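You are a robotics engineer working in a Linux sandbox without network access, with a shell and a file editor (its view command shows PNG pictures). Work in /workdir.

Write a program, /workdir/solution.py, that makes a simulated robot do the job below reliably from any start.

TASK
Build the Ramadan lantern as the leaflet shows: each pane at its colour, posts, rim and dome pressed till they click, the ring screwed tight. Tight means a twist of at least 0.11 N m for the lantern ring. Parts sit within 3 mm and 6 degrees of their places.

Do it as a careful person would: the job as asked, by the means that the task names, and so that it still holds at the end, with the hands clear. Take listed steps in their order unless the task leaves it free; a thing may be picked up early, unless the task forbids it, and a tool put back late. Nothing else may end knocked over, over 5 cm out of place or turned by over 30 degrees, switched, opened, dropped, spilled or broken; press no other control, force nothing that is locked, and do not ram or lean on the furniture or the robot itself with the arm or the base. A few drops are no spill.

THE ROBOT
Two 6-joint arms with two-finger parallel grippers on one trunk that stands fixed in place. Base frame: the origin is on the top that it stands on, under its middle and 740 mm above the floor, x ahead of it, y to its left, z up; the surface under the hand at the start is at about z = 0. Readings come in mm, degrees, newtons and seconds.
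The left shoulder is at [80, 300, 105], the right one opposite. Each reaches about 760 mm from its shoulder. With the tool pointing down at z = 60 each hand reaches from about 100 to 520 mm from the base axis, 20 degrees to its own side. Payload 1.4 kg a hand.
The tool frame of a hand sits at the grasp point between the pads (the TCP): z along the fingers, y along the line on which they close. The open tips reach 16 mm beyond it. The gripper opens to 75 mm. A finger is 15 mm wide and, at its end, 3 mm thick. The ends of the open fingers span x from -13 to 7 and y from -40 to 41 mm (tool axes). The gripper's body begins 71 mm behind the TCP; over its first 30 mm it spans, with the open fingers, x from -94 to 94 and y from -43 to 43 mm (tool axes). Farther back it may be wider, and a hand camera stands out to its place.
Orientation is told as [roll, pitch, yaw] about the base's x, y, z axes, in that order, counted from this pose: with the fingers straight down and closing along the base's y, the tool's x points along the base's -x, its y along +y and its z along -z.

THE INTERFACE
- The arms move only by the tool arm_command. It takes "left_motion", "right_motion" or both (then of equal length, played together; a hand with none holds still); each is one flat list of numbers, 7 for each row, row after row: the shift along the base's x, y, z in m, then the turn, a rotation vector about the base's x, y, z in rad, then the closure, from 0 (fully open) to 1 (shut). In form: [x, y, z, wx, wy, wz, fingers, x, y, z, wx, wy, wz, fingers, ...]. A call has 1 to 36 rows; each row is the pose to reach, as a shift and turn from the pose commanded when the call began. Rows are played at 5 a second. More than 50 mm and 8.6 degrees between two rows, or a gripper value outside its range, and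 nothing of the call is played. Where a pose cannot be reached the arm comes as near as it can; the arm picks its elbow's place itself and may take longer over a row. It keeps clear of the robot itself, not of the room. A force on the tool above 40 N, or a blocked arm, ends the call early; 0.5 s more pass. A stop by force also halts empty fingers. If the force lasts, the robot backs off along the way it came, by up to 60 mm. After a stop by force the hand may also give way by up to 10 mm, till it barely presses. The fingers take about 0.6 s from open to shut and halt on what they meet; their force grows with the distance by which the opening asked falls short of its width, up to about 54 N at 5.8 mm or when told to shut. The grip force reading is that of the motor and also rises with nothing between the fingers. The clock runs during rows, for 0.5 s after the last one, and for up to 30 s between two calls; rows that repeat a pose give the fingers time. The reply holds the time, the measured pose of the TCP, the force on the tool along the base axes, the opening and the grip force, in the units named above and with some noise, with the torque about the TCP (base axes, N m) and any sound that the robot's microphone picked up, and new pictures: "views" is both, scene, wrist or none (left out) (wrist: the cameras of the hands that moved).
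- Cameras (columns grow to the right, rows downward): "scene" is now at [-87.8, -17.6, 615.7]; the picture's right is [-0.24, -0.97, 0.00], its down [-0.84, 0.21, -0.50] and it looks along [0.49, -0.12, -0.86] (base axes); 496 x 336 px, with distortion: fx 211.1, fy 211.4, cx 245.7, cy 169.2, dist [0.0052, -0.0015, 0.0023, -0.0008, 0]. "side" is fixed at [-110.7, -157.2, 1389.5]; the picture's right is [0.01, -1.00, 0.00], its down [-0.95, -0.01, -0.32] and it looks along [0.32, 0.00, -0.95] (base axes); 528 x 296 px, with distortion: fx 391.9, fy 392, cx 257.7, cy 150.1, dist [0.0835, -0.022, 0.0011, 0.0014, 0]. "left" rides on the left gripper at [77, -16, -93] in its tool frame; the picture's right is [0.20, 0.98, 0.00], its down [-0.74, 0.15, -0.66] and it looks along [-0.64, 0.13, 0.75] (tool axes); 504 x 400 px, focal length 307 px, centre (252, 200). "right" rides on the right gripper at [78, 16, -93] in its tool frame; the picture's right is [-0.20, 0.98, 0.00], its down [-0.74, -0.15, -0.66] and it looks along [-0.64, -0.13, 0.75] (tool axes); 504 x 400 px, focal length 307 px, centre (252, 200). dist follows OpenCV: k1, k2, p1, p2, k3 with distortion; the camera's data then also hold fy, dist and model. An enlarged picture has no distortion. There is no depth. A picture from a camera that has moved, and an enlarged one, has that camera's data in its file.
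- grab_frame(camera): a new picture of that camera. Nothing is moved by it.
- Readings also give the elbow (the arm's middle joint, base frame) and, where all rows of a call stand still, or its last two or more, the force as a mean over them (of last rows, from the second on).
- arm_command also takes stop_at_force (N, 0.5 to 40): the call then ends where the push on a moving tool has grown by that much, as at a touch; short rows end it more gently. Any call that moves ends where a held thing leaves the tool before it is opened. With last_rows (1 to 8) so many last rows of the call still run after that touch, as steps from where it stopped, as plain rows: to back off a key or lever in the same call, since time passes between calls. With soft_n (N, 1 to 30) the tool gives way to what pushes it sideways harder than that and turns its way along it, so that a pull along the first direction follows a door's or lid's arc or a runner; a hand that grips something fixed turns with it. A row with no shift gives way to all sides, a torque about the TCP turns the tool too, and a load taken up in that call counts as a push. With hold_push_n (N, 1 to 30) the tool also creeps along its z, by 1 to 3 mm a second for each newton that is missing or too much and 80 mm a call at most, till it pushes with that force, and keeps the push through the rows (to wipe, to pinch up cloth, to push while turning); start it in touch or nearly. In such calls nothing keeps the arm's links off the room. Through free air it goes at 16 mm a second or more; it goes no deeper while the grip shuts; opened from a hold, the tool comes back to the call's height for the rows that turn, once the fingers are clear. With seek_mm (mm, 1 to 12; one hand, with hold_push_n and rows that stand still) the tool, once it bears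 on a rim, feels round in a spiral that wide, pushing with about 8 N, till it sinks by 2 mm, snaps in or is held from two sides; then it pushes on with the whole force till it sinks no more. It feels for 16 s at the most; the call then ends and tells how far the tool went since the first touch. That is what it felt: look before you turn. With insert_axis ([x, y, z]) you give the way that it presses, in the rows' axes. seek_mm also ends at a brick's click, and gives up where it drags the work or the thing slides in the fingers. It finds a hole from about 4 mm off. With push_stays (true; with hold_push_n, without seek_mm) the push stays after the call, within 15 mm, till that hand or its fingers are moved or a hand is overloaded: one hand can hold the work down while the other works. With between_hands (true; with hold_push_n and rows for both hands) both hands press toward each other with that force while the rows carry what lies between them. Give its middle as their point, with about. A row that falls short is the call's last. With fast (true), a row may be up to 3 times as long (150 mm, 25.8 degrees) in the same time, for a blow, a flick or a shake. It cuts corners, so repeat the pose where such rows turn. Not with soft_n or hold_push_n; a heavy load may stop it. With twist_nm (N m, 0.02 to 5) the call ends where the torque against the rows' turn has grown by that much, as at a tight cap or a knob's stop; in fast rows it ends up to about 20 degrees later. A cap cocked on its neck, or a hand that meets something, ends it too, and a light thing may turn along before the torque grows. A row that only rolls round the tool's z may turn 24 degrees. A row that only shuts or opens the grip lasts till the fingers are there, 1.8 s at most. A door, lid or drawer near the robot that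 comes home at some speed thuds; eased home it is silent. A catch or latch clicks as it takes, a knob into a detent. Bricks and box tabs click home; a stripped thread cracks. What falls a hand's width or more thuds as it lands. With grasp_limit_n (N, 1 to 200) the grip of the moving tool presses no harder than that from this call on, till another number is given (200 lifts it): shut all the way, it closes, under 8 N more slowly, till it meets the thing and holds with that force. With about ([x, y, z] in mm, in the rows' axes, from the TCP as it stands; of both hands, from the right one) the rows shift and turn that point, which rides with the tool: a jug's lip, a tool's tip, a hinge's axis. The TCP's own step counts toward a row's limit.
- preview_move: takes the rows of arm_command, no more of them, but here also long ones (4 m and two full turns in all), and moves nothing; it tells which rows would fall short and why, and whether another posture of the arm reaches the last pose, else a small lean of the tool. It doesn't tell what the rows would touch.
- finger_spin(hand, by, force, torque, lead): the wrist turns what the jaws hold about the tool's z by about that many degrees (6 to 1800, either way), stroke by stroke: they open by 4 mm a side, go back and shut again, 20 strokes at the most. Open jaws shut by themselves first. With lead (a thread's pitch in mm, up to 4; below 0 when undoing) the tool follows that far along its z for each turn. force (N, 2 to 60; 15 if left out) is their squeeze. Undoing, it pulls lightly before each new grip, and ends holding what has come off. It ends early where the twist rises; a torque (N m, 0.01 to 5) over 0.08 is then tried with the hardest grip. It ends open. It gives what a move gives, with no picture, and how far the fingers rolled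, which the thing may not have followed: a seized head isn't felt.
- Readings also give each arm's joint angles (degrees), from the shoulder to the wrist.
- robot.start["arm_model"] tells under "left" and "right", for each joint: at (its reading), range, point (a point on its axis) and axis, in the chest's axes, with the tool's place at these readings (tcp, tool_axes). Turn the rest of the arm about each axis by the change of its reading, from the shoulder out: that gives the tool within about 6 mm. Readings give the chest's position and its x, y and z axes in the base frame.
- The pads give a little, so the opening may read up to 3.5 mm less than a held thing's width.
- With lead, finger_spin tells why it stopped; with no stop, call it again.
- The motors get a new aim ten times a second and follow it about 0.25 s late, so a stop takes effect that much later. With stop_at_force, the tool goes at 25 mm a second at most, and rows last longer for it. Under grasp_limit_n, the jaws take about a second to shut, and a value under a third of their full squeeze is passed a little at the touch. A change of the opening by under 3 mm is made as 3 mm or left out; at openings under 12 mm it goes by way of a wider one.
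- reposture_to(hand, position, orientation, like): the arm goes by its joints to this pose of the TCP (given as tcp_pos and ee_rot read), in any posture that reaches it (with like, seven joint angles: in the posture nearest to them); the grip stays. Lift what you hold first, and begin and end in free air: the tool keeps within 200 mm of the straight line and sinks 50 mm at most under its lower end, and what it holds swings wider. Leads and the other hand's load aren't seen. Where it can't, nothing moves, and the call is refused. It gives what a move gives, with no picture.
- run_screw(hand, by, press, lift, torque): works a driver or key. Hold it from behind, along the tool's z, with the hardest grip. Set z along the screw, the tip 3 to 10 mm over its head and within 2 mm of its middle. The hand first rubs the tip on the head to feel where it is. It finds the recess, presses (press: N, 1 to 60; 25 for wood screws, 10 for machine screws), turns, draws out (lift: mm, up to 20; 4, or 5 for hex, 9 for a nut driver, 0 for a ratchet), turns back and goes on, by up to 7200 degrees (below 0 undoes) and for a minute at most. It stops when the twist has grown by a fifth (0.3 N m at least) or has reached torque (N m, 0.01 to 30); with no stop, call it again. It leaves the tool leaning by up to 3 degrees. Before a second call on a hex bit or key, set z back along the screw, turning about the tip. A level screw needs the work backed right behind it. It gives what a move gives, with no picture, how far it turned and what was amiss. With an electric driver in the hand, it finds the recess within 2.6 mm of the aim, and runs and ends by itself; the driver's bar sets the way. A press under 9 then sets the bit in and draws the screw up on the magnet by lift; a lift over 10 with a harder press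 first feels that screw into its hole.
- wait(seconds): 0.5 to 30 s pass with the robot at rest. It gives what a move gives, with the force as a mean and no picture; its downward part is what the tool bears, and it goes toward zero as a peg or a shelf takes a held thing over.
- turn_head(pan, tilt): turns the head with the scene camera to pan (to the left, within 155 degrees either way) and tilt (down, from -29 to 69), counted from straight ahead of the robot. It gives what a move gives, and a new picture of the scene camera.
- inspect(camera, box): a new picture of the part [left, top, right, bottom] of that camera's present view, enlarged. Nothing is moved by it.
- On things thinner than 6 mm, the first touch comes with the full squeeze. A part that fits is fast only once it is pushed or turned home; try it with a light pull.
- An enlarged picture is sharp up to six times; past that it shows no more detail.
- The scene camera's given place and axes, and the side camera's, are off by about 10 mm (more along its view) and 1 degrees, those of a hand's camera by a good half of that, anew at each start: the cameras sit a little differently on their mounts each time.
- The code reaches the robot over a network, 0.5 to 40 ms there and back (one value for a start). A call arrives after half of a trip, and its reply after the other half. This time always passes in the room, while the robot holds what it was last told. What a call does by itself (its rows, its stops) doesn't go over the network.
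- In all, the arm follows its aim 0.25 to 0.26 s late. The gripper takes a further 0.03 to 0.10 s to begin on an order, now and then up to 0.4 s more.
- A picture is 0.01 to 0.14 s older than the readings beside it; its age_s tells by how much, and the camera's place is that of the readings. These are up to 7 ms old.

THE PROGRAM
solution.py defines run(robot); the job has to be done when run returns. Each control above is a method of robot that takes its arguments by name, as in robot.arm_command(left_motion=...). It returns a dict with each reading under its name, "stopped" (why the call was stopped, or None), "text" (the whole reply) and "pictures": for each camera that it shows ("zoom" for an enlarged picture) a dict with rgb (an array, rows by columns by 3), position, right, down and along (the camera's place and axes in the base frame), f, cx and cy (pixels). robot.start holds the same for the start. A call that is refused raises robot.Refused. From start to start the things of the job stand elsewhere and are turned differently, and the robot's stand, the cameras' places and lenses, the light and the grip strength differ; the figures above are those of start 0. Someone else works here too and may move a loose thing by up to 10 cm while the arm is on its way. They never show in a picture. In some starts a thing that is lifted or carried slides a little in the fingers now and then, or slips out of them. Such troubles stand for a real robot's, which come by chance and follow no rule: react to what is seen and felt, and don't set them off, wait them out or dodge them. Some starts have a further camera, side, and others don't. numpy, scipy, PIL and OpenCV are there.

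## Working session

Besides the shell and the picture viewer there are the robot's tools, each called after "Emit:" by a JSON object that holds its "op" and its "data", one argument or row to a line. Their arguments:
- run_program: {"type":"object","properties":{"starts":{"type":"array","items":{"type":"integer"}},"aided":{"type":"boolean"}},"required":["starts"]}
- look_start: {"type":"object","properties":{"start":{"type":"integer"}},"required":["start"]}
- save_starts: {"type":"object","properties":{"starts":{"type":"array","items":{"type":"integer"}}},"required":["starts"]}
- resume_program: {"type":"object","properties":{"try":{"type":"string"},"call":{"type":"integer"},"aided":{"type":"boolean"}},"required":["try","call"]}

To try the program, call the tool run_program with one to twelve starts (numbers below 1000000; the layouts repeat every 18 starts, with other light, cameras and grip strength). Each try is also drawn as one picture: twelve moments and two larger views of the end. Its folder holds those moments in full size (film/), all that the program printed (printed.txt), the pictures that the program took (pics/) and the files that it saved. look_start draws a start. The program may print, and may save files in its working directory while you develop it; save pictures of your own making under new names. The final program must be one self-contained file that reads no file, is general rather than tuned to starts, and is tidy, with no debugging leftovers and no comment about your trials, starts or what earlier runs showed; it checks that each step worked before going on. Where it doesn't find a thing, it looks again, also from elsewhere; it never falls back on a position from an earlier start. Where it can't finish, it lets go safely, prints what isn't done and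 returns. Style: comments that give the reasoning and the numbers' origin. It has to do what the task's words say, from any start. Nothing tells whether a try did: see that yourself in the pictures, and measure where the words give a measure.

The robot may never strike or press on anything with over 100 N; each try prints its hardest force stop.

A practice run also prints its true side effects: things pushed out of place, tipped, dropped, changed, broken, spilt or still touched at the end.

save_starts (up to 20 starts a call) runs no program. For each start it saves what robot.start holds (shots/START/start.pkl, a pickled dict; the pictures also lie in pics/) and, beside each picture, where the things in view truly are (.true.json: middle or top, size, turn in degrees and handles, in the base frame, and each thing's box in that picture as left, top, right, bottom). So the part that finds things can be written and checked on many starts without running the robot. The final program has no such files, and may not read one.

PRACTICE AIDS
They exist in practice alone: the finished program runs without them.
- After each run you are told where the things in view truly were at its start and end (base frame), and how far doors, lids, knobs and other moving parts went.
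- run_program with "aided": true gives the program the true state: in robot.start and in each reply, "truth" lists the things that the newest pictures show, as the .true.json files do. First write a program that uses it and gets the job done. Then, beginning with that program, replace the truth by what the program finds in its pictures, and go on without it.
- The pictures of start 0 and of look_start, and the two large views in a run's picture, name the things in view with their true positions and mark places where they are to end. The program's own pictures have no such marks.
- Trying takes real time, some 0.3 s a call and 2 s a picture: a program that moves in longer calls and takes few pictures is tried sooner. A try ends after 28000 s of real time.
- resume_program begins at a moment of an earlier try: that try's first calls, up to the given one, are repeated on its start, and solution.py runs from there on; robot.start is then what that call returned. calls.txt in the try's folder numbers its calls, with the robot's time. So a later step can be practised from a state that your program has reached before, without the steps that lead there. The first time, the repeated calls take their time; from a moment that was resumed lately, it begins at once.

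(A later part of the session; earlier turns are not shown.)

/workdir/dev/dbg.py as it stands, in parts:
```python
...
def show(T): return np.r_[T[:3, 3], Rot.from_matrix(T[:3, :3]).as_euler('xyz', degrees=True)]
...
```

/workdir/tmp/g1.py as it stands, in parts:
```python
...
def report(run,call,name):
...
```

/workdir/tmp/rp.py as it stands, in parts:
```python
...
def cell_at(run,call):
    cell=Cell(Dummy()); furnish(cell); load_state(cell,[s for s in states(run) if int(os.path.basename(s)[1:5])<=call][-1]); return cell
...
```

```bash
cd /workdir; sed -n 380,520p simruns/10_3/log.txt | cut -c1-170 | grep -v "^c[0-9]*   " | head -90; cat dev/find.py
```

```text
c322 ===== set_part post 0 387.20 
c323 see scene base [183.3 0.9 -0.1 -0 0 52.9] [-0.91 -0.03 -0.56 -0.02 0.53 -0.4] 0.92 354 
c324 see scene rim [278.9 131.9 -0.1 -0.1 0 31.] [0.34 -0.15 -0.11 -0.05 0.01 0.] 1.00 173 
c325 see scene dome [338.1 -229.7 0.1 -0.1 -0 15.8] [0.07 -0.07 0.14 -0.08 -0.04 0.01] 0.99 280 
c326 see scene crown [323.8 -411.6 0.4 0 -0.1 -45.7] [-0.37 0.11 0.36 0.01 -0.14 -0.] 0.62 39 
c327 see scene ring [252.3 -453.1 13.6 -102.1 0 -159.2] [-0.04 -0.22 -0.44 -0.06 0.01 0.04] 0.84 191 
c327 grasp post -inf 
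c330 see right post rack [448 -48.8 -0.3 0 -0.1 -0.9] [0.46 0.04 -0.28 0.03 -0.07 0.02] 0.88 325 
c330 grasp post -inf 
c330 ===== pull post rack 0 395.60 
c330 TROUBLE post rack no hand can take the post pull_rack:1962 < guarded:2432 
c330 ===== pull post rack 1 395.60 
c332 see right post rack [448.3 -48.7 -0.1 0.1 -0.1 -0.9] [0.28 0.2 0.14 0.06 -0.04 0.] 0.88 322 
c332 TROUBLE post rack no hand can take the post pull_rack:1962 < guarded:2432 
c332 TROUBLE post no success with the post rack in 2 tries persist:1860 < persist:2438 < make_room:1978 < fetch:2030 < set_post:2058 < set_part:2315 < guarded:2432 
c332 ===== set_part post 1 396.70 
c334 see right post rack [448.5 -48.9 -0 0 -0.1 -0.9] [0.26 -0.26 0.1 -0.05 -0.04 -0.01] 0.88 324 
c336 see right post [446.8 -148.9 4.9 0 -0.1 -0.9] [0 0 0 -0 0 0.] 0.00 0 
c346 see scene post [452.8 91.5 2.1 -0 -0 11.] [-3.2 0.1 2.1 -0 -0 0.] 0.76 50 
c346 candidate post 0.52 0.76 50 
c347 see scene post [478.8 96.6 -6.3 0.1 -0.1 11.1] [-13.7 -0.8 -6.3 0.1 -0.1 -0.] 0.66 44 
c347 candidate post 0.30 0.66 44 
c348 see scene base [183.2 0.9 -0.1 -0 0 52.9] [-0.92 -0.03 -0.54 -0.02 0.53 -0.4] 0.91 371 
c349 see scene post [454.4 91.8 0.3 -0 0 11.] [-0.2 -0.01 0.34 -0.01 0.01 -0.] 0.77 50 
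c350 see scene rim [279.1 132 -0.4 -0 -0 31.] [0.52 -0.15 -0.44 -0.01 -0.03 0.] 0.97 283 
c351 see scene dome [338.1 -229.7 0.1 -0.1 -0 15.8] [0.09 -0.08 0.13 -0.09 -0.05 0.02] 0.99 280 
c352 see scene crown [323.9 -411.7 0.3 0 -0.1 -45.7] [-0.32 0.1 0.31 0.02 -0.11 -0.] 0.62 39 
c353 see scene ring [252.3 -453.2 13.5 -102 -0 -159.2] [-0.07 -0.11 -0.3 -0.03 -0 -0.] 0.85 262 
c353 grasp post 33.78 left [-1.5 0 107.5 180 20 180.] [-28.7 30.9 68.8 62 8.2 23.4] 
c355 see left post [451.5 90.2 3.5 0.1 0.1 11.] [-3.4 -1 3.5 0.1 0.1 -0.] 0.75 77 
c355 grasp post 34.22 left [-1.5 0 107.5 180 20 180.] [-28.5 29.9 69.6 60.8 3.3 9.] 
c357 see left post [450.1 90.9 4.7 -0 0.2 -19.] [-1.57 0.19 1.17 -0.05 0.03 0.] 0.91 110 
c359 see left post [449.9 90.9 5 -0.1 0.2 -19.] [-0.14 -0.07 0.26 -0.03 -0.03 0.] 0.78 121 
c362 at grasp [-0.77 0.05 -1.34 0.03 0.01 0.07] 
c363 closed 3.60 0 
c364 lifted 3.60 
c365 watch 0 49 [0.43 -0.08 -0.9] 1.22 1.00 
c366 lantern [0 0 0.] [0 0 0.] 0.00 0 
c367 held 0 [0.04 -0.07 -0.63] [-0.1 -0.14 0.03] 1.00 66 rel [-33.8 -60.9 46.1 0 -0.1 -119.8] 
c369 lantern [0 0 0.] [0 0 0.] 0.00 0 
c370 held 0 [-0.04 -0.01 -0.04] [-0.01 0 0.] 1.00 32 rel [-27.8 -48.6 40.9 0 0.1 -120.] 
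c370 hover 0.48 [-0.38 0.27 -0.09 0.04 0.11 -0.] 
c371 peck [0 0.] 4.60 [-0.5 0.2 -4.6 0 0.1 -0.] [0 0 0.] 
c372 press 4 False [0.15 0.15 1.91 0.04 -0.51 -0.05] [0 0 2.6] 3.60 
c373 press 12 True [1.04 0.09 1.47 0.04 -1.13 -0.06] [0 0 10.5] 3.60 
c374 lantern [0 0 0.] [0 0 0.] 0.00 0 
c375 held 0 [0.11 -0.01 0.01] [0.03 0.04 -0.01] 0.94 17 rel [-28.6 -48.9 31.7 0 -1.1 -120.1] 
c375 held -3 [0.35 0.02 -0.14] [-0.06 0.65 0.02] 0.80 12 rel [-27.9 -51.9 32.1 0.1 -3.5 -119.8] 
c375 held 3 [-0.38 0 0.05] [0.02 -0.92 -0.01] 0.94 17 rel [-27.8 -48.8 32.2 -0 0.9 -120.] 
c375 held -6 [0.77 0.02 -0.18] [-0.06 0.97 0.01] 0.25 7 rel [-28.8 -53.8 32.3 0 -6.3 -119.8] 
c375 held 6 [-0.6 -0.13 0.32] [0.25 -0.99 -0.12] 0.44 15 rel [-28.7 -43.9 31.7 -0.2 4 -120.3] 
c379 lantern [0 0 0.] [0 0 0.] 0.00 0 
c380 held 0 [0.1 -0.11 0.8] [0.09 -0.11 0.23] 0.98 49 rel [-28.3 -48.8 31.2 0.1 -0.2 -119.8] 
c380 LEFT post [0.02 -0.07 0.81 0.05 -0.18 0.23] 0.98 49 
c380 ===== set_part post 0 435.00 
c381 see scene base [183.3 0.9 -0.1 -0 0 52.9] [-0.01 0.39 -0.24 -0.11 0.19 -0.24] 0.92 370 
c382 see scene rim [279.1 132 -0.4 -0 -0 31.] [0.52 -0.15 -0.44 -0.02 -0.03 0.01] 0.97 283 
c383 see scene dome [338.1 -229.7 0.1 -0.1 -0 15.8] [0.09 -0.09 0.12 -0.09 -0.05 0.02] 0.99 265 
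c384 see scene crown [323.9 -411.7 0.3 0 -0.1 -45.7] [-0.31 0.11 0.31 0 -0.12 -0.] 0.62 39 
c385 see scene ring [252.3 -453.2 13.5 -102 -0 -159.2] [-0.06 -0.15 -0.34 -0.04 -0 -0.01] 0.86 264 
c385 grasp post -inf 
c385 ===== pull post rack 0 435.00 
c385 TROUBLE post rack no hand can take the post pull_rack:1962 < guarded:2432 
c385 ===== pull post rack 1 435.00 
c388 see right post rack [447.9 -48.9 -0.3 -0 -0.1 -1.] [-0.56 -0.02 -0.3 -0.04 0.08 -0.05] 0.88 275 
c388 TROUBLE post rack no hand can take the post pull_rack:1962 < guarded:2432 
c388 TROUBLE post no success with the post rack in 2 tries persist:1860 < persist:2438 < make_room:1978 < fetch:2030 < set_post:2058 < set_part:2315 < guarded:2432 
c388 ===== set_part post 1 442.80 
c390 see right post rack [447.7 -48.8 -0.4 -0 -0 -1.] [-0.21 0.16 -0.06 -0.01 0.04 0.01] 0.88 275 
c392 see right post [446.6 -108.8 4.8 0.1 0 -1.] [-0.05 -0.09 0.23 0.09 0.03 0.] 1.00 26 
c393 see scene base [183.3 0.9 -0.1 -0 0 52.9] [-0.01 0.4 -0.24 -0.11 0.19 -0.24] 0.92 391 
c394 see scene rim [279.1 132 -0.4 -0 -0 31.] [0.52 -0.15 -0.44 -0.01 -0.03 0.01] 0.97 283 
c395 see scene dome [338.1 -229.7 0.1 -0.1 -0.1 15.8] [0.09 -0.08 0.13 -0.09 -0.05 0.02] 1.00 281 
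c396 see scene crown [324 -412 0 0 0 -45.7] [0 0 0 0 0 -0.] 0.00 0 
c397 see scene ring [252.4 -453.5 13.3 -102 0 -159.2] [0 0 0 0 -0 0.] 0.00 0 
c397 grasp post -inf 
c397 ===== pull post rack 0 446.00 
c397 TROUBLE post rack no hand can take the post pull_rack:1962 < guarded:2432 
c397 ===== pull post rack 1 446.00 
c399 see right post rack [447.9 -49 -0.5 -0 -0 -1.] [0.13 -0.21 -0.06 -0.01 0.01 0.] 0.87 282 
c399 TROUBLE post rack no hand can take the post pull_rack:1962 < guarded:2432 
c399 TROUBLE post no success with the post rack in 2 tries persist:1860 < persist:2438 < make_room:1978 < fetch:2030 < set_post:2058 < set_part:2315 < guarded:2432 
c399 ===== set_part post 2 447.90 
c401 see right post rack [447.8 -48.8 -0.4 0 -0 -1.] [-0.11 0.2 0.09 0.02 0.01 -0.03] 0.87 283 
c403 see right post [446.7 -108.7 4.8 0.1 0 -1.] [-0.02 0.04 0.17 0.09 0.03 0.] 1.00 26 
c404 see scene base [183.3 0.9 -0.1 -0 0 52.9] [-0.01 0.39 -0.26 -0.11 0.19 -0.24] 0.92 392 
c405 see scene rim [279.1 132 -0.4 -0 -0 31.] [0.51 -0.15 -0.42 -0.01 -0.02 0.01] 0.97 283 
c406 see scene dome [338.1 -229.7 0.1 -0.1 -0 15.8] [0.09 -0.09 0.12 -0.1 -0.05 0.01] 0.99 280 
c407 see scene crown [324 -412 0 0 0 -45.7] [0 0 0 0 0 -0.] 0.00 0 
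c408 see scene ring [252.4 -453.5 13.3 -102 0 -159.2] [0 0 0 0 -0 0.] 0.00 0 
# ---------------------------------------------------------------- finding things on the table

TABLE = block(np.arange(92, 560, 4), np.arange(-780, 720, 4), (0,))     # all that either arm can reach


class Pattern:
    """A thing in one of the ways that it rests on the table, for a search over all places and turns."""

    def __init__(self, model, rest, period):
        self.model = [Piece(q.colour, q.points, q.normal) for q in model if q.colour in MATERIALS.keys() - {'gap', 'bore'}]
        points = apply(rest, np.vstack([q.points for q in model]))
        self.rest, self.height, self.radius = rest, points[:, 2].max(), np.linalg.norm(points[:, :2], axis=1).max()
        self.blur = np.clip(self.radius / 24, 2.0, 10.0)
        self.yaws = np.linspace(0, period, math.ceil(np.radians(period) * self.radius / (2.5 * self.blur)), endpoint=False)

    @functools.lru_cache(2000)
    def probes(self, slope, yaw):
        """Points just inside and outside its outline, and their colours, for an eye that looks along x and so far down."""
        eye = shifted(z=self.height / 2) @ ry(90 + slope) @ rz(-90) @ shifted(z=-600)
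        scale = min(1.5, 140 / math.hypot(self.radius, self.height / 2))
        view = View({'rgb': np.zeros((8, 8, 3)), 'f': 600 * scale, 'cx': 160, 'cy': 160}, eye)
        view.h = view.w = 320
        T = rz(yaw) @ self.rest
        spots, n, colours = outline(view, self.model, T)
        some = np.linspace(0, len(spots) - 1, min(len(spots), 60)).astype(int)
        spots, out = apply(T, spots[some]), self.blur * n[some] @ view.R[:, :2].T
        return np.stack([spots - out, spots + 1.4 * out]), colours[some]

    def search(self, view, spots, blockers):
        """The best score (0 to 1) at each of these spots of the table, and the yaw that gives it."""
        scores, yaws = np.zeros((2, len(spots)))
        middle = spots + Z * self.height / 2
        shown = np.flatnonzero(view.inside(view.project(middle)) & (view.depth(middle) > 80))
        if not len(shown):
            return scores, yaws
        k = view.f / np.median(view.depth(middle[shown]))
        free = 1 - view.mask([apply(T, q.points) for model, T in view.blockers + blockers for q in model], k).astype(np.float32)
        free[[0, -1]] = free[:, [0, -1]] = 0
        around = cv2.blur(view.map(self.model[0].colour) * free, (int(1.5 * min(self.radius, 60) * k) + 1,) * 2)
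        shown = shown[sample(around, view.project(middle[shown])) > 0.1]
        ray = middle[shown] - view.o
        bearing = np.degrees(np.arctan2(ray[:, 1], ray[:, 0]))
        slopes = 12 * np.round(np.degrees(np.arctan2(-ray[:, 2], np.hypot(*ray.T[:2]))) / 12)
        maps = {c: np.dstack([cv2.GaussianBlur(view.map(c), (0, 0), 0.6 * self.blur * k), free])
                for c in {q.colour for q in self.model}}
        for slope in np.unique(slopes):
            group, bearings = shown[slopes == slope], bearing[slopes == slope]
            frames = (inv(view.T) @ shifted(*spots[group].T) @ rz(bearings))[:, :3].astype(np.float32)
            for yaw in self.yaws:
                points, colours = self.probes(slope, yaw)
                total, seen = 0, np.full(len(group), 0.25 * len(colours) + 1)      # so a mostly hidden thing scores low
                for c in set(colours):
                    d = frames[:, :, :3] @ points[:, colours == c].reshape(-1, 3).T.astype(np.float32) + frames[:, :, 3:]
                    uv = np.stack([view.c[i] + view.f * d[:, i] / np.maximum(d[:, 2], 1) for i in (0, 1)], -1)
                    inner, outer = np.split(sample(maps[c], uv), 2, axis=1)
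                    weight = inner[..., 1] * outer[..., 1]
                    total = total + np.sum(weight * np.clip(inner[..., 0] - outer[..., 0], -0.3, 1), 1)
                    seen = seen + weight.sum(1)
                better = total / seen > scores[group]
                scores[group[better]], yaws[group[better]] = (total / seen)[better], (bearings + yaw)[better]
        return scores, yaws


def candidates(cell, thing, views, rests, count=3):
    """The poses on the table at which the thing matches these views best, with their scores, best first."""
    found, own = [], [thing] + cell.parts_in(thing)
    for rest in rests:
        symmetric = thing in cell.parts and abs(rest[2, 2]) > 0.99
        pattern = Pattern(cell.whole(thing), rest, 360 / len(thing.alike) if symmetric else 360)
        spots = TABLE[np.all(TABLE[:, :2] % (4 if pattern.blur < 4 else 8) < 4, 1)]
        spots = spots[table_gaps(cell, spots, own, 1.0) > -15]
        scores, yaws = np.array([pattern.search(view, spots, others(cell, *own)) for view in views]).transpose(1, 0, 2)
        yaws, scores = yaws[scores.argmax(0), np.arange(len(spots))], scores.max(0)
        for _ in range(count):
            k = np.argmax(scores)
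            found.append((scores[k], shifted(*spots[k]) @ rz(yaws[k]) @ rest))
            scores[np.linalg.norm(spots - spots[k], axis=1) < max(25, 0.6 * pattern.radius)] = 0
    return [(score, T) for score, T in sorted(found, key=lambda f: -f[0])[:count] if score > 0.12]


def others(cell, *things):
    """What may stand in the way of a look at these things."""
    return [(t.model, t.T) for t in cell.things if t.T is not None and t not in things and t.lumps[0].colour]


def glance(cell, camera, thing, guess=None, search=12.0, shift=(10, 10, 2), tilt=(0.7, 0.7, 10), reach=3.0):
    """Fit a thing, with all that stands in it, to a new picture enlarged to where it is thought to be."""
    guess = thing.T if guess is None else guess
    model, blockers = cell.whole(thing), others(cell, thing, *cell.parts_in(thing))
    view = cell.look(camera, apply(guess, np.vstack([q.points for q in model])), search + 6)
    tilt = tilt * np.array([1, 1, 0.01 if thing.round and abs(guess[2, 2]) > 0.9 else 1])
    found = fit([view], model, guess, shift, tilt, search, pose(p=guess[:3, 3]), blockers, reach)
    found.view = view
    note('see', camera, thing.name, found.T, sixes(inv(guess) @ found.T), found.share, found.count, view=view, items=[(model, found.T)], blockers=blockers)
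    return found


def see(arm, thing, **doubt):
    """Look at a thing with this hand's camera and, if it is about where it was, put its pose right."""
    found = glance(arm.cell, arm.hand, thing, **doubt)
    if found.good(0.45):
        arm.cell.put(thing, found.T)
        thing.slack = 0.0
    return found.good(0.45)


def turn_to(arm, target, distances, ignore=()):
    """Go to the nearest posture that gives this hand's camera a clear look at the target, from above and aslant."""
    choices = viewpoints(arm, target, distances, turns=45, tilts=(0, 35))
    if len(choices):
        choices = choices[np.argsort(np.linalg.norm(choices - arm.joints, axis=1))[:25]]
        blockers = others(arm.cell, *ignore)
        covered = [hidden(eye, target + circle(12, 0, 6), blockers).sum() for eye in arm.camera(choices)[:, :3, 3]]
        arm.travel(choices[np.argmin(covered)])
    return len(choices) > 0


def look_over(arm, thing):
    """Go and see a thing as a whole before the hand comes near it."""
    near, own = 170 + thing.radius, [thing] + arm.cell.parts_in(thing)
    return not turn_to(arm, apply(thing.T, thing.middle), (near, near + 90), own) or see(arm, thing, search=20)


def head_views(cell):
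    """The whole table in eight enlarged pictures."""
    cell.park()
    return [cell.look('scene', block(x, (y - 200, y + 200), (0, 100)), 0)
            for x in ((120, 340), (300, 560)) for y in (-510, -170, 170, 510)]


def hand_views(cell, near):
    """Pictures from the hands of what lies behind things for the head, beginning near this point."""
    for spot in sorted(block((190, 430), (-520, -290, -60, 170, 380), (20,)), key=lambda p: norm(p - near)):
        for arm in sorted(cell.arms.values(), key=lambda arm: abs(norm(spot - arm.shoulder) - 330)):
            if not arm.held and turn_to(arm, spot, (260, 380)):
                yield [cell.look(arm.hand)]
                break


def pick_out(cell, thing, views, rests):
    """Check the likeliest places in a closer picture each, and note the thing at the one that fits best."""
    best = (0, None)
    for score, guess in candidates(cell, thing, views, rests):
        if score < best[0]:
            break
        found = glance(cell, views[0].name, thing, guess, 8, 12, (1.5, 1.5, 10), max(4, thing.radius / 18))
        note('candidate', thing.name, score, found.share, found.count)
        if found.good(0.5, 20) and score * found.share ** 2 > best[0]:
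            # The fit was free to leave the table, since the camera's place is unsure; the line of sight leads back to it.
            eye, seen, meant = found.view.o, apply(found.T, thing.middle), apply(guess, thing.middle)
            spot = eye + (seen - eye) * (meant - eye)[2] / (seen - eye)[2]
            best = (score * found.share ** 2, shifted(*spot) @ rz(np.degrees(found.x[5])) @ shifted(*-meant) @ guess)
    cell.put(thing, best[1])
    thing.slack = 3.0
    return best[1] is not None


def locate(cell, thing, views=None):
    """Search the table for a thing: with the head, and then with the hands' cameras."""
    last = TABLE.mean(0) if thing.T is None else thing.T[:3, 3]
    thing.holder = None
    cell.put(thing, None)
    floor, cell.floor = cell.floor, 100.0       # it may stand anywhere, so the hands keep above it
    try:
        if not pick_out(cell, thing, views or head_views(cell), thing.rests) \
                and not any(pick_out(cell, thing, views, thing.rests) for views in hand_views(cell, last)):
            raise Trouble('the %s is nowhere to be seen' % thing.name)
    finally:
        cell.floor = floor


def find_wall(views, facing_yaw, offsets):
    """The wall that lies in about this direction: it is where the table's grey meets the walls' colour."""
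    yaws = facing_yaw + np.arange(-5, 5.1, 1.0)     # the robot does not stand quite square to the table
    scores = np.zeros((len(yaws), len(offsets)))
    for (k, yaw), view in itertools.product(enumerate(yaws), views):
        line = apply(rz(yaw), block(offsets, (0,), (0,))[:, None] + np.arange(-800, 800, 12)[:, None] * Y)
        table, wall, beyond = (sample(view.map(colour), view.project(line + apply(rz(yaw), d * X)))
                               for colour, d in (('table', -4), ('wall', 4), ('wall', 16)))
        scores[k] += np.sum(table * np.minimum(wall, beyond) * view.inside(view.project(line)) * (line[..., 0] > 0), 1)
    k, j = np.unravel_index(np.argmax(scores), scores.shape)
    note('wall', yaws[k], offsets[j], scores.max())
    # The shade at the wall's foot makes it seem about 4 mm farther off than it is.
    return Thing('wall', [Piece(None, block((0, 400), (-1000, 1000), (0, 900)))], rz(yaws[k]) @ shifted(offsets[j] - 4))


def find_room(cell, views, leaflet, slack):
    """Note the three walls and the leaflet's stand, which is taken to be solid behind the sheet."""
    cell.walls = []
    if not pick_out(cell, leaflet, [cell.look('scene')], leaflet.rests):
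        raise Trouble('the leaflet is not seen')
    sheet = leaflet.points
    cell.walls = [Thing('stand', [Piece(None, np.vstack([sheet, sheet + 150 * X]))], leaflet.T)] \
        + [find_wall(views, way, np.arange(near, 850, 2.0)) for way, near in ((0, 400), (90, 330), (-90, 330))]
    for wall in cell.walls:
        wall.slack = slack


def colour_scores(view, points, blockers=()):
    """How well those of the points that are in sight match each of the panes' colours."""
    points = points[~hidden(view.o, points, view.blockers + list(blockers))]
    return [sample(view.map(colour), view.project(points)).sum() / (len(points) + 1) for colour in COLOURS]


def read_marks(cell):
    """The colour of the mark at each of the base's six slots."""
    base = cell.base
    view = cell.look('scene', apply(base.T, base.points))
    mark = block((55.5, 57, 58.5), np.arange(-12, 13, 4), (BASE_TOP,))
    scores = np.array([colour_scores(view, apply(base.T @ rz(60 * k + 30), mark)) for k in range(6)])
    note('marks', scores.max(1), scores.argmax(1), np.sort(scores, 1)[:, 1])
    if scores.max(1).min() < 0.3:
        raise Trouble("the base's colour marks cannot be read")
    return [COLOURS[k] for k in scores.argmax(1)]


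def match_panes(cell, rack, marks):
    """For each pane in the rack, the slot whose mark it matches; done for all together, so that each slot gets one."""
    panes = cell.parts_in(rack)
    view = cell.look('scene', apply(rack.T, np.vstack([q.points for q in cell.whole(rack)])))
    face = block(np.arange(-17, 18, 4), (0,), np.arange(30, 99, 4))
    scores = np.array([colour_scores(view, apply(pane.T, face), others(cell, pane)) for pane in panes])
    _, slots = linear_sum_assignment(-scores[:, [COLOURS.index(colour) for colour in marks]])
    note('panes', scores.max(1), scores.argmax(1), np.sort(scores, 1)[:, 1], slots)
    if any(COLOURS[k] != marks[slot] for k, slot in zip(scores.argmax(1), slots)):
        raise Trouble("the panes' colours do not match the base's marks")
    return slots
```

```bash
cd /workdir; cat tmp/g1.py | head -50; cat tmp/rp.py | head -60; ls simruns/10_3 | head -20; grep -n "wall\|leaflet\|site" simruns/10_3/log.txt | head -20 | cut -c1-160; cat dev/dbg.py
```

```text
exec(open('/workdir/tmp/rp.py').read())
def why(arm,q,opening,ignore):
    out={}
    for t in arm.cell.obstacles():
        if t not in ignore:
            out[t.name]=min(out.get(t.name,99),clearance(arm,q,opening,[o for o in arm.cell.obstacles() if o is not t],loaded=False,alone=True)[0])
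    out['self/floor']=clearance(arm,q,opening,arm.cell.obstacles(),loaded=False,alone=True)[0]
    return [(k,round(v,1)) for k,v in sorted(out.items(),key=lambda kv:kv[1])[:3]]
def report(run,call,name):
    cell=cell_at(run,call); part=[p for p in in_order(cell) if name in p.name and p.holder is not cell.base][0]
    print('==',run,part.name,show(part.T),'base',show(cell.base.T),'place',apply(cell.base.T,part.place[:3,3]),[ (w.name,w.T[:2,3].round()) for w in cell.walls])
    for arm in cell.arms.values():
      for hold in [part.hold]+part.spare:
        P=((part.T@part.alike)[:,None]@hold.poses)
        take=ease_at(arm,P,hold.opening,[part]); g=ease_at(arm,(cell.base.T@part.place@part.alike)[:,None]@hold.poses,hold.opening,[part],15)
        print(arm.hand,'take',take.max(0).round(0),'goal',g.max(0).round(0))
        q=ik(arm.hand,P.reshape(-1,4,4)); m=arm.margin(q)
        if (m>2).any():
            c=clearance(arm,q[m>2],hold.opening,[part],loaded=False,alone=True); k=np.argmax(c); print('    best room',c[k].round(1),q[m>2][k].round(),why(arm,q[m>2][k],hold.opening,[part]))
        else: print('    margin',m.max())
if __name__=='__main__':
    report('039_start43',580,'post'); report('039_start49',690,'post'); report('039_start36',580,'red pane'); report('039_start43',860,'ring')
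# offline replay of old runs' pictures
exec(open('/workdir/dev/dv.py').read())
import re
def states(run): return sorted(glob.glob(f'/workdir/runs/{run}/s0*.pkl')+glob.glob(f'/workdir/runs/{run}/s1*.pkl'))
def state_before(run,call): return pickle.load(open([s for s in states(run) if int(os.path.basename(s)[1:5])<=call][-1],'rb'))
@functools.lru_cache(None)
def picmap(run):
    calls=[int(l.split()[0]) for l in open(f'/workdir/runs/{run}/calls.txt') if l.split()[3:4]==['inspect']]
    fs=sorted(glob.glob(f'/workdir/runs/{run}/pics/*_zoom.png'),key=lambda f:int(os.path.basename(f).split('_')[0]))
    return dict(zip(calls,fs))
def view_at(run,call,name):
    p=loadpic(picmap(run)[call]); st=state_before(run,call)
    if name=='scene': T=camT(p)@small(st['cell']['head_error']); bl=[]
    else:
        a=st['arms'][name]; q=ik(name,camT(p)@inv(a['mount'])); j=q+misreading(a['errors'],0,weight_torques(name,q))
        T=fk(name,j)@a['mount']@small(a['errors'][18:]); bl=arm_blockers(name,j,33)[-1:]
    v=View(p,T,bl); v.raw=p['rgb']; v.name=name; return v
def P6(s):
    x=np.array(s.split(),float); return pose(Rot.from_euler('xyz',x[3:],degrees=True).as_matrix(),x[:3])
def sees(run,what):
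    for l in open(f'/workdir/runs/{run}/log.txt'):
        m=re.match(r'c(\d+) see (\w+) '+what+r' \[(.*?)\] \[.*?\] ([\d.]+) (\d+) #(\d+)@(\d+)',l)
        if m: yield int(m[7]),m[2],P6(m[3]),float(m[4]),int(m[5])
RUNS=[os.path.basename(r) for r in sorted(glob.glob('/workdir/runs/039_start*'))]
_d=open('/workdir/dev/dbg.py').read(); DBG={}
exec(_d[_d.index('def load_state'):_d.index('class Enough')])
def note(*a,**k): pass
class Dummy:
    start=pickle.load(open('/workdir/shots/0/start.pkl','rb')); Refused=KeyError
def cell_at(run,call):
    cell=Cell(Dummy()); furnish(cell); load_state(cell,[s for s in states(run) if int(os.path.basename(s)[1:5])<=call][-1]); return cell
def part_named(cell,name): return [t for t in cell.things if name in t.name][0]
joints.txt
log.txt
m0137_left_2_6.pkl
m0141_left_2_0.pkl
m0148_left_2_0.pkl
m0166_left_4_6.pkl
m0170_left_4_0.pkl
m0178_left_4_0.pkl
m0194_left_6_6.pkl
m0198_left_6_0.pkl
m0206_left_6_0.pkl
m0222_left_7_6.pkl
m0226_left_7_0.pkl
m0234_left_7_0.pkl
m0250_left_8_6.pkl
m0254_left_8_0.pkl
m0262_left_8_0.pkl
m0279_left_5_6.pkl
m0283_left_5_0.pkl
m0291_left_5_0.pkl
2:c15 see scene leaflet [414.7 -309.3 -1.8 -0.1 -0.3 -0.2] [-0.9 2.2 -1.8 -0.1 -0.3 0.5] 0.93 217 
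3:c15 candidate leaflet 0.57 0.93 217 
4:c15 wall 0.00 540.00 59.08 
5:c15 wall 90.00 468.00 75.00 
6:c15 wall -90.00 612.00 35.82 
22:c51 see scene leaflet [425.2 -316.2 -0.2 -0 -0.1 -0.1] [1.7 3.3 -0.2 -0 -0.1 0.7] 0.95 217 
23:c51 candidate leaflet 0.58 0.95 217 
24:c51 wall 0.00 550.00 47.11 
25:c51 wall 90.00 464.00 78.35 
26:c51 wall -90.00 622.00 31.84 
54:c68 site [190 -10 0 0 0 52.8] [246.7 -100.9 0 0 0 54.] 
# ---- dev only
import pickle, time, traceback, os, warnings; warnings.simplefilter("ignore")
np.set_printoptions(precision=2, suppress=True, linewidth=200)
DBG = dict(n=0, t0=time.time(), truth={}, time=0, calls=0, draw=True, stop=None, go_on=True)
def show(T): return np.r_[T[:3, 3], Rot.from_matrix(T[:3, :3]).as_euler('xyz', degrees=True)]
def fmt(a):
    if isinstance(a, tuple): a = np.array(a, float)
    if isinstance(a, np.ndarray): return ' '.join(str((show(a) if a.shape == (4, 4) else a).round(1 if a.size and np.abs(a).max() > 2 else 2)).split()).replace('[ ', '[').replace(' ]', ']').replace('. ', ' ')
    return '%.2f' % a if isinstance(a, float) else str(a)
def where(e): return ' < '.join('%s:%d' % (f.name, f.lineno) for f in traceback.extract_tb(e.__traceback__)[:0:-1][:7])
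def drawn(v, items, blockers=()):
    im = np.clip(v.rgb[:, :, ::-1] * 1.25, 0, 255).astype(np.uint8).copy()
    for model, T, *bl in items:
        P, n, c = outline(v, model, T, bl[0] if bl else blockers)
        if not len(P): continue
        uv = v.project(apply(T, P)); off, cl = find_edges(v, uv, n, c, 3); kk = v.f / max(60, np.median(v.depth(apply(T, P))))
        for p, o, k in zip(uv, off, cl):
            cv2.circle(im, tuple(np.round(p * 8).astype(int)), 6, (0, 255, 0) if k > 0.17 and abs(o) < max(1.2, .4 * kk) else (255, 0, 255), -1, cv2.LINE_AA, 3)
    return im
def note(*a, view=None, items=(), blockers=()):
    tag = ''
    if view is not None and DBG['draw']:
        DBG['n'] += 1; tag = '#%d@%d' % (DBG['n'], view.call)
        cv2.imwrite('v%03d.jpg' % DBG['n'], drawn(view, items, blockers), [cv2.IMWRITE_JPEG_QUALITY, 85])
    with open('log.txt', 'a') as f: print('c%d' % DBG['calls'], *map(fmt, a), tag, file=f)
_call = Cell.call
def _logged(self, control, **k):
    DBG['calls'] += 1
    t = time.time(); r = _call(self, control, **k); DBG[control] = DBG.get(control, 0) + time.time() - t; DBG['last'] = r if 'left_contact_force' in r else DBG.get('last'); DBG['time'] = r.get('time', DBG['time'])
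    if r.get('truth'):
        with open('truth.txt', 'a') as f: print(DBG['calls'], [(t['name'], t.get('centre'), t.get('yaw'), t.get('size')) for t in (r['truth']['things'] if isinstance(r['truth'], dict) else r['truth'])], file=f)
    if control == 'arm_command':
        with open('joints.txt', 'a') as f: print(DBG['calls'], *np.r_[self.left.joints, self.right.joints, self.left.width, self.right.width].round(1), file=f)
    extra = [l for l in r['text'].split('\n') if l and not l.startswith(('time', 'left_', 'right_', 'chest', 'head', 'right j', 'left j', 'stops so', 'hardest press'))]
    if control == 'arm_command' and (extra or r['stopped']) or r.get('heard'): note('  TEXT', extra)
    return r
Cell.call = _logged
_look = Cell.look
def _looked(self, *a, **k):
    v = _look(self, *a, **k); v.call = DBG['calls']; return v
Cell.look = _looked
def save_state(cell, name, kind='s'):
    plain = lambda o, keys: {k: getattr(o, k) for k in keys if hasattr(o, k)}
    ix = lambda t: cell.things.index(t) if t else None
    st = dict(calls=DBG['calls'], cell=dict(plain(cell, ('floor', 'head_error', 'marks', 'site', 'clicks') + ('sightings',) * (kind == 's')), lens={k: {**{a: b for a, b in v.items() if a != 'rgb'}, 'rgb': np.zeros(v['rgb'].shape[:2] + (0,))} for k, v in cell.lens.items()}),
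              arms={h: dict(plain(a, ('errors', 'slack', 'lag', 'side', 'sag', 'free_sag', 'closure', 'grip', 'push', 'aim', 'mount', 'q', 'width', 'held_width', 'balked')), held=ix(a.held)) for h, a in cell.arms.items()},
              things=[dict(plain(t, ('name', 'T', 'slack', 'seat', 'place', 'home', 'clicked')), holder=ix(t.holder), colours=[q.colour for q in t.model]) for t in cell.things],
              walls=[(w.name, w.points, w.T, w.slack) for w in cell.walls])
    pickle.dump(st, open(kind + '%04d_%s.pkl' % (DBG['calls'], name.replace(' ', '_')), 'wb'))
def load_state(cell, path):
    st = pickle.load(open(path, 'rb')); DBG['calls'] = st['calls']; cell.__dict__.update(st['cell'])
    cell.walls = [Thing(n, [Piece(None, P)], T, s) for n, P, T, s in st['walls']]
    for t, d in zip(cell.things, st['things']):
        colours = d.pop('colours'); t.__dict__.update(d); t.holder = None if d['holder'] is None else cell.things[d['holder']]
        if t is cell.base: t.model = base_model(colours[2::2])
        elif t.name.endswith('pane'): t.model = pane_model(colours[0])
        elif t.name == 'crown': t.model = crown_model(t.holder is None and not any(a['held'] == cell.things.index(t) for a in st['arms'].values()))
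    for h, a in cell.arms.items():
        a.__dict__.update(st['arms'][h]); a.held = None if a.held is None else cell.things[a.held]
class Enough(BaseException): pass
_measure = measure
def measure(arm, part, search=0.0):
    save_state(arm.cell, '%s_%d_%d' % (arm.hand, arm.cell.things.index(part), search), 'm'); return _measure(arm, part, search)
_persist = persist
def persist(cell, thing, step, tries=5):
    top = not DBG.get('depth'); DBG['depth'] = DBG.get('depth', 0) + 1
    def guarded(cell, thing):
        save_state(cell, thing.name)
        try: return step(cell, thing)
        except Trouble: raise
        except Exception as e: note('CRASH', repr(e), where(e)); raise Trouble('CRASH ' + repr(e) + where(e))
    guarded.__name__ = getattr(step, '__name__', 'pull')
    try:
        if top and DBG['stop'] and thing.name.endswith(DBG['stop']): raise Enough
        return _persist(cell, thing, guarded, tries)
    except Trouble:
        if not (top and DBG['go_on'] and thing.name.endswith(('candle', 'pane'))): raise
        print('SKIPPED', thing.name); note('SKIPPED', thing.name); clear_hands(cell); cell.parts.remove(thing)
    finally: DBG['depth'] -= 1
def run(robot):
    import cProfile, pstats
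    pr = cProfile.Profile(); cell = Cell(robot); furnish(cell); DBG['cell'] = cell
    try:
        try: pr.runcall(main, cell); print('BUILT'); note('BUILT')
        except Trouble as e: print('GAVE UP', e); note('GAVE UP', e)
        except Enough: print('ENOUGH')
        save_state(cell, 'end'); clear_hands(cell)
    except Exception as e: print('CRASH', where(e), repr(e)); note('CRASH', repr(e), where(e))
    pstats.Stats(pr, stream=open('prof.txt', 'w')).sort_stats('cumtime').print_stats(45)
    print('real %.0f sim %.0f calls %d arm %.0f pics %.0f' % (time.time() - DBG['t0'], DBG['time'], DBG['calls'], DBG.get('arm_command', 0), DBG.get('inspect', 0)))
    if DBG['stop']: robot.turn_head(pan=150, tilt=-20)
def main(cell): build(cell)
```

```bash
cd /workdir; cat > tmp/g2.py <<'E'
import sys; sys.argv=sys.argv[:1]
exec(open('/workdir/tmp/g1.py').read().split("if __name__")[0])
def states(run): return sorted(glob.glob(f'/workdir/{run}/s0*.pkl')+glob.glob(f'/workdir/{run}/s1*.pkl'))
if __name__=='__main__':
    report('simruns/10_3',323,'post')
    c=cell_at('simruns/10_3',323)
    for t in c.things+c.walls:
        if t.T is not None and t.holder is None: print(t.name,show(t.T).round(0), t.points.min(0).round(),t.points.max(0).round())
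E
python3 tmp/g2.py; grep -n "leaflet\|post rack" runs/039_start46/log.txt | head -6 | cut -c1-150; grep "grasp post" runs/039_start46/log.txt | cut -c1-150; cat dev/parts.py | grep -n -A6 "LEAFLET"; tail -3 tmp/o_7_3.txt
```

```text
== simruns/10_3 post [ 445.84 -148.87    5.      0.      0.     -0.96] base [183.77   1.67   0.47  -0.02  -0.53  53.27] place [205.87 -50.36  30.63] [('stand', array([ 425., -316.])), ('wall', array([546.,   0.])), ('wall', array([  0., 460.])), ('wall', array([   0., -618.]))]
left take [-inf -inf -inf -inf -inf -inf -inf -inf] goal [16. 16. 16. 17. 17. 17. 17. 18.]
    best room -1.3 [-58.  58.  30.  59.  40.  45.] [('leaflet', np.float64(-1.3)), ('stand', np.float64(-0.3)), ('post', np.float64(26.7))]
right take [-inf -inf -inf -inf -inf -inf -inf -inf] goal [16. 17. 17. 17. 17. 17. 17. 18.]
    best room -1.3 [ 29.  -0. 119.  15. -22. -20.] [('leaflet', np.float64(-1.3)), ('stand', np.float64(-0.3)), ('post', np.float64(26.7))]
mast [-10.   0.   0.   0.   0.   0.] [-45. -45.   0.] [ 45.  45. 700.]
base [184.   2.   0.  -0.  -1.  53.] [-77. -67.   0.] [77. 67. 30.]
rim [279. 132.   0.   0.   0.  31.] [-69. -60.   0.] [69. 60. 16.]
dome [ 338. -230.    0.    0.    0.   16.] [-52. -45.   0.] [52. 45. 98.]
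crown [ 324. -412.    0.    0.    0.  -46.] [-17. -17.   0.] [17. 17. 12.]
ring [ 252. -453.   13. -102.    0. -159.] [-19. -11.   0.] [19. 11. 51.]
pane rack [395. 267.  -0.  -0.  -0.   5.] [ -32. -116.    0.] [ 32. 116.  22.]
post rack [448. -49.   0.   0.   0.  -1.] [ -24. -118.    0.] [ 24. 118.  28.]
leaflet [ 425. -316.    0.    0.    0.   -0.] [   0. -212.    0.] [ 81. 212. 294.]
stand [ 425. -316.    0.    0.    0.   -0.] [   0. -212.    0.] [231. 212. 294.]
wall [546.   0.   0.   0.   0.   0.] [    0. -1000.     0.] [ 400. 1000.  900.]
wall [  0. 460.   0.   0.   0.  90.] [    0. -1000.     0.] [ 400. 1000.  900.]
wall [   0. -618.    0.    0.    0.  -90.] [    0. -1000.     0.] [ 400. 1000.  900.]
2:c15 see scene leaflet [418 -361.6 -0.1 0 -0.5 -1.] [2.4 -0.7 -0.1 0 -0.5 -2.3] 1.00 219 #1@15
3:c15 candidate leaflet 0.51 1.00 219 
22:c52 see scene leaflet [428.1 -356.8 0.2 -0.4 -0.5 -0.1] [-3.3 4.6 0.2 -0.4 -0.5 -1.8] 0.99 216 #14@52
23:c52 candidate leaflet 0.52 0.99 216 
31:c55 see scene post rack [446.4 -7 1.2 -0.2 0.2 -1.1] [-1.6 0.94 1.17 -0.22 0.16 -0.07] 0.93 382 #17@55
32:c55 candidate post rack 0.56 0.93 382 
c481 grasp post 34.62 right [-2.7 0 107.5 180 20 180.] [31.2 31.1 67.6 61.3 -0.8 -2.1] 
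c483 grasp post 34.64 right [-2.7 0 107.5 180 20 180.] [30.8 30.7 68.9 60.5 -0.7 -1.5] 
c513 grasp post 35.32 right [-2.7 0 107.5 180 20 180.] [35.1 37 58.9 64.2 -2.1 -5.5] 
c565 grasp post 21.67 left [-6.7 0 107.6 180 35 180.] [-46.9 44.6 50.4 49.9 0.6 0.9] 
c609 grasp post 33.80 left [-2.7 0 107.5 180 20 180.] [-37 40.8 52.5 66.6 2.1 5.9] 
c639 grasp post 35.08 left [-1.2 0 107.3 180 15 180.] [-28.4 34.7 62.1 68.1 -0.7 -2.3] 
c673 grasp post 35.84 left [-2.7 0 107.5 180 20 180.] [-32.9 33.9 63.9 62.1 0.6 2.] 
71:LEAFLET = [Piece('paper', [(x + t, y, z) for y in (-212, 212) for x, z in ((0, 0), (80, 294)) for t in (0, 1)])]
72-
73-
```

```bash
cd /workdir; grep -n -i "leaflet\|walls" dev/sim.py | cut -c1-260; for r in runs/039_start*; do echo $r $(grep "see scene leaflet" $r/log.txt | tail -1 | cut -c22-50) $(grep "see scene post rack" $r/log.txt | head -1 | cut -c24-60) $(grep " wall " $r/log.txt | tail -3 | cut -d' ' -f4); done; cat simruns/0_3/prof.txt | sed -n 1,40p | cut -c1-140
```

```text
65:        a, b, c = L['walls']; w.walls = [Thing('wall', [Piece('wall', block((0, 400), (-1500, 1500), (0, 1500)))], rz(h) @ shifted(d)) for h, d in ((0, a), (90, b), (-90, -c))]
214:        items = [(s.table, np.eye(4))] + [(t.model, t.T) for t in w.walls + w.things if t.name != 'mast'] + [b for a in w.arms.values() for b in arm_blockers(a.hand, a.joints, a.width)[-1 if a.hand == name else 0:]]
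runs/039_start36 [430.3 -413.5 -1.3 -0 -0.5 - [457.8 -64.1 2.1 0.2 -0.1 -0.6] [1.8 0 1 -1
runs/039_start37 [417.4 -467.6 -0.6 -0 -0.3 - [448.5 -63.4 2.2 0.1 0.1 -0.7] [0.5 0 1 -1
runs/039_start39 [426.5 -256.1 -1.4 0.1 -0.4 [452.7 147.7 1.9 0.1 0.1 1.3] [-3.3 0 1 -1
runs/039_start40 [448.4 -393.7 -0.3 -0.2 -0.6 [462.8 -44 1.8 0.1 -0 -178.4] [1.1 4 0 1 -1
runs/039_start41 [413 -457.1 10 -1.1 -2.6 -1. [466.4 -75.1 1.9 -0 0.4 -2.3] [2.6 - 0 1 -1
runs/039_start42 [431.3 -413.4 0.3 -0.4 -0.4 [461.6 -64.1 1.4 -0.3 0 0.8] [-2.4 - 0 1 -1
runs/039_start43 [433 -411.3 0.2 -0.2 -0.5 -0 [457.4 -61.9 2.2 0 -0.1 0.1] [-6.7 1 0 1 -1
runs/039_start45 [412.5 -431.1 -0.5 0 -0.9 -3 [457.6 -84.6 2 0.2 -0 -3.3] [-6.6 3 0 1 -1
runs/039_start46 [428.1 -356.8 0.2 -0.4 -0.5 [446.4 -7 1.2 -0.2 0.2 -1.1] [-1.6 0 0 1 -1
runs/039_start49 [394.6 -362.9 -9.4 -1.4 -1.3 [450.1 -7.6 1.9 -0.2 0.2 -3.3] [2.1 0 1 -1
runs/039_start51 [433.7 -355.1 0.5 -0.1 -0.4 [453.6 -6.2 2.4 -0 0.1 0.7] [-2.4 1. 0 1 -1
runs/039_start53 [433.2 -429.6 0.6 -0.1 -0.3 [454 -56.7 2.2 -0 -0.1 0.5] [-2 -0.7 0 1 -1
         289785764 function calls (289682726 primitive calls) in 335.758 seconds

   Ordered by: cumulative time
   List reduced from 723 to 45 due to restriction <45>

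   ncalls  tottime  percall  cumtime  percall filename:lineno(function)
        1    0.000    0.000  335.758  335.758 solution.py:2455(main)
        1    0.000    0.000  335.758  335.758 solution.py:2343(build)
    21/20    0.000    0.000  335.686   16.784 solution.py:2428(persist)
    21/20    0.000    0.000  335.685   16.784 solution.py:1849(persist)
    22/21    0.000    0.000  335.526   15.977 solution.py:2430(guarded)
       18    0.000    0.000  287.915   15.995 solution.py:2311(set_part)
    87/78    0.010    0.000  137.238    1.759 solution.py:959(travel)
       18    0.001    0.000  135.202    7.511 solution.py:1692(bring)
   102/87    2.114    0.021  121.209    1.393 solution.py:767(route)
      834    0.021    0.000  115.556    0.139 solution.py:2390(_logged)
      834    0.014    0.000  114.243    0.137 solution.py:1054(call)
    16595    8.342    0.001  110.123    0.007 solution.py:732(clearance)
    15880    0.373    0.000  104.019    0.007 solution.py:774(free)
        7    0.000    0.000  101.273   14.468 solution.py:2041(set_pane)
    68767    0.075    0.000   97.523    0.001 solution.py:847(weight_torques)
    68867    0.286    0.000   97.476    0.001 {built-in method builtins.sum}
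   343835    0.502    0.000   97.162    0.000 solution.py:848(<genexpr>)
    68226    0.182    0.000   97.044    0.001 solution.py:880(joints)
   275068    6.490    0.000   96.660    0.000 solution.py:839(torques)
      428    0.237    0.001   83.273    0.195 /workdir/dev/sim.py:176(arm_command)
      332    0.082    0.000   81.710    0.246 solution.py:919(follow)
        6    0.000    0.000   72.551   12.092 solution.py:2057(set_post)
       73    0.015    0.000   70.310    0.963 solution.py:2425(measure)
       73    0.024    0.000   70.241    0.962 solution.py:1628(measure)
     4041    1.648    0.000   66.999    0.017 /workdir/dev/sim.py:93(step)
      502    0.423    0.001   64.049    0.128 solution.py:479(fit_together)
      230    0.018    0.000   61.586    0.268 solution.py:980(line)
    19016    2.908    0.000   52.336    0.003 solution.py:717(arms_apart)
    15862    0.159    0.000   52.196    0.003 solution.py:904(torques)
     6185    6.597    0.001   48.277    0.008 solution.py:316(outline)
        1    0.002    0.002   47.166   47.166 solution.py:2163(tighten)
   471929    8.546    0.000   42.894    0.000 solution.py:699(narrow)
```

```bash
cd /workdir; sed -n 45,75p dev/sim.py | cut -c1-250; grep -n -B12 -A8 "TROUBLE" simruns/0_3/log.txt | cut -c1-170 | grep -v "c[0-9]*   "; tail -5 tmp/o_7_3.txt
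```

```text
                ring = np.roll(uv, -1, 0) - uv; sgn = np.sign(np.sum(uv[:, 0] * ring[:, 1] - uv[:, 1] * ring[:, 0])); ring = (ring * sgn).astype(np.float32)
                px, py = np.arange(lo[0], hi[0], dtype=np.float32), np.arange(lo[1], hi[1], dtype=np.float32)[:, None]
                m = np.ones((len(py), len(px)), bool)
                for p, e in zip(uv.astype(np.float32), ring): m &= e[0] * (py - p[1]) >= e[1] * (px - p[0]) - 1e-2
                iz = (np.float32(n[0] / d) * gx[lo[0]:hi[0]] + np.float32(n[2] / d)) + np.float32(n[1] / d) * gy[lo[1]:hi[1], None]
                z = zb[lo[1]:hi[1], lo[0]:hi[0]]; m &= iz > z; z[m] = iz[m]
                im[lo[1]:hi[1], lo[0]:hi[0]][m] = np.clip(np.array(RGB[name]) * (1 if name in ('table', 'wall', 'paper') else 0.68 + 0.35 * max(n @ light, -0.3)), 0, 255)
    im = cv2.resize(im, tuple(size), interpolation=cv2.INTER_AREA)
    return np.clip(im + rng.normal(0, 1.5, im.shape), 0, 255).astype(np.uint8)
class Refused(Exception): pass
class Robot:
    Refused = Refused
    def __init__(s, layout, seed, opt):
        s.rng = rng = np.random.default_rng(seed); s.opt = opt; L = pickle.load(open('/workdir/tmp/layouts.pkl', 'rb'))[layout]
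        s.start = st = pickle.load(open(f'/workdir/shots/{layout}/start.pkl', 'rb')); st.pop('truth', None); st['text'] = ''
        s.w = w = Cell(s); furnish(w); s.t = 0.0; s.head = camera_pose(st['pictures']['scene']); s.head_err = small(rng.normal(0, [5, 5, 9, .5, .5, .5]))
        s.marks = ('blue', 'red', 'green') * 2; w.base.model = base_model(s.marks); w.floor = 0
        for p, c in zip(w.parts_in(w.racks[0]), ('red', 'red', 'green', 'green', 'blue', 'blue')): p.model = pane_model(c); p.name = c + ' pane'
        for t in w.things:
            if t.name in L: w.put(t, L[t.name].copy())
        a, b, c = L['walls']; w.walls = [Thing('wall', [Piece('wall', block((0, 400), (-1500, 1500), (0, 1500)))], rz(h) @ shifted(d)) for h, d in ((0, a), (90, b), (-90, -c))]
        s.table = [Piece('table', block((-300, 900), (-1000, 1000), (-20, 0)))]
        for arm in w.arms.values():
            arm.errors = ERRORS + SPREAD * rng.normal(0, 0.6, 24) * np.r_[[1] * 6, [0.3] * 12, [1] * 6]; arm.slack = 0; arm.cmd = arm.aim; arm.free = arm.q.copy(); arm.F = 0; arm.Mz = 0
        s.snapped, s.screw, s.hit, s.moved, s.grabs, s.slip = set(), None, {}, False, 0, None
    def say(s, *a):
        if 'note' in globals(): note('SIM', *a)
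        s.said = getattr(s, 'said', 0) + 1
        if s.said < 12: print('   SIM %.0f' % s.t, *a)
    def seats(s, p):
        w = s.w
238-c237 ===== set_part red pane 0 306.90 
239-c238 see scene base [206.1 25.4 -0.3 0 0 57.9] [-0.06 -0.21 0.28 -0.1 -0.01 -0.18] 0.94 343 
240-c239 see scene rim [344.3 247.6 -0.7 0.1 0 0.1] [0.61 0.08 -0.24 0.1 -0.02 0.07] 0.99 99 
241-c240 see scene dome [260.1 -405.5 -0.2 0 -0.1 -30.6] [0.16 0.01 -0.17 0.02 -0.09 0.08] 0.99 161 
242-c241 see scene crown [303.9 -290.9 0 0 0 -37.3] [0 0 0 0 0 -0.] 0.00 0 
243-c242 see scene ring [376.8 -480.1 13.3 -102 0 7.5] [0 0 0 -0 -0 0.] 0.00 0 
244-c242 grasp red pane 24.26 left [-3 0 97.7 180 35 180.] [-4.7 11.8 100.8 32.5 -1.3 -1.9] 
245-c244 see left red pane [486.2 262.3 4.9 0 -0.1 -7.] [0.02 -0.07 0.13 0.03 -0.09 -0.02] 0.99 69 
246-c246 see left red pane [486.3 262.3 5.1 -0 0 -7.] [0.04 0.05 0.12 -0.03 0.08 -0.01] 0.99 81 
247-c247 at grasp [-0.27 -0.39 0.03 0.04 -0.1 0.04] 
248-c248 closed 3.20 0 
249-c249 lifted 3.20 
250:c249 TROUBLE red pane the left arm finds no free way route:810 < route:809 < route:809 < travel:966 < bring:1696 < set_pane:2048 < set_part:2315 
251-c249 ===== set_part red pane 1 317.80 
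252-c251 see scene base [206.1 25.4 -0.3 0 0 57.9] [-0.07 -0.2 -0.28 0.01 0.04 -0.18] 0.94 352 
253-c252 see scene rim [344.2 247.5 -0.5 0.1 -0 0.1] [0.47 -0.05 0.03 0.12 -0.04 0.08] 0.99 206 
254-c253 see scene dome [260.1 -405.5 -0.2 0 -0.1 -30.6] [0.15 0.02 -0.15 0.02 -0.09 0.08] 0.99 161 
255-c254 see scene crown [303.9 -290.9 0 0 0 -37.3] [0 0 0 0 0 -0.] 0.00 0 
256-c255 see scene ring [376.8 -480.1 13.3 -102 0 7.5] [0 0 0 -0 -0 0.] 0.00 0 
257-c257 watch 1 113 [-0.06 0.94 -0.33] 1.43 1.00 
258-c258 lantern [-0.07 0.04 -0.] [-0 -0.02 -0.07] 1.00 20 
   SIM 513 HIT right post -1.9 ball 20 
   SIM 702 HIT right rim -1.5 ball 19 
BUILT
real 321 sim 1069 calls 838 arm 81 pics 29
RESULT 7 3 in base: 17 snapped 8 twist 0.25
```

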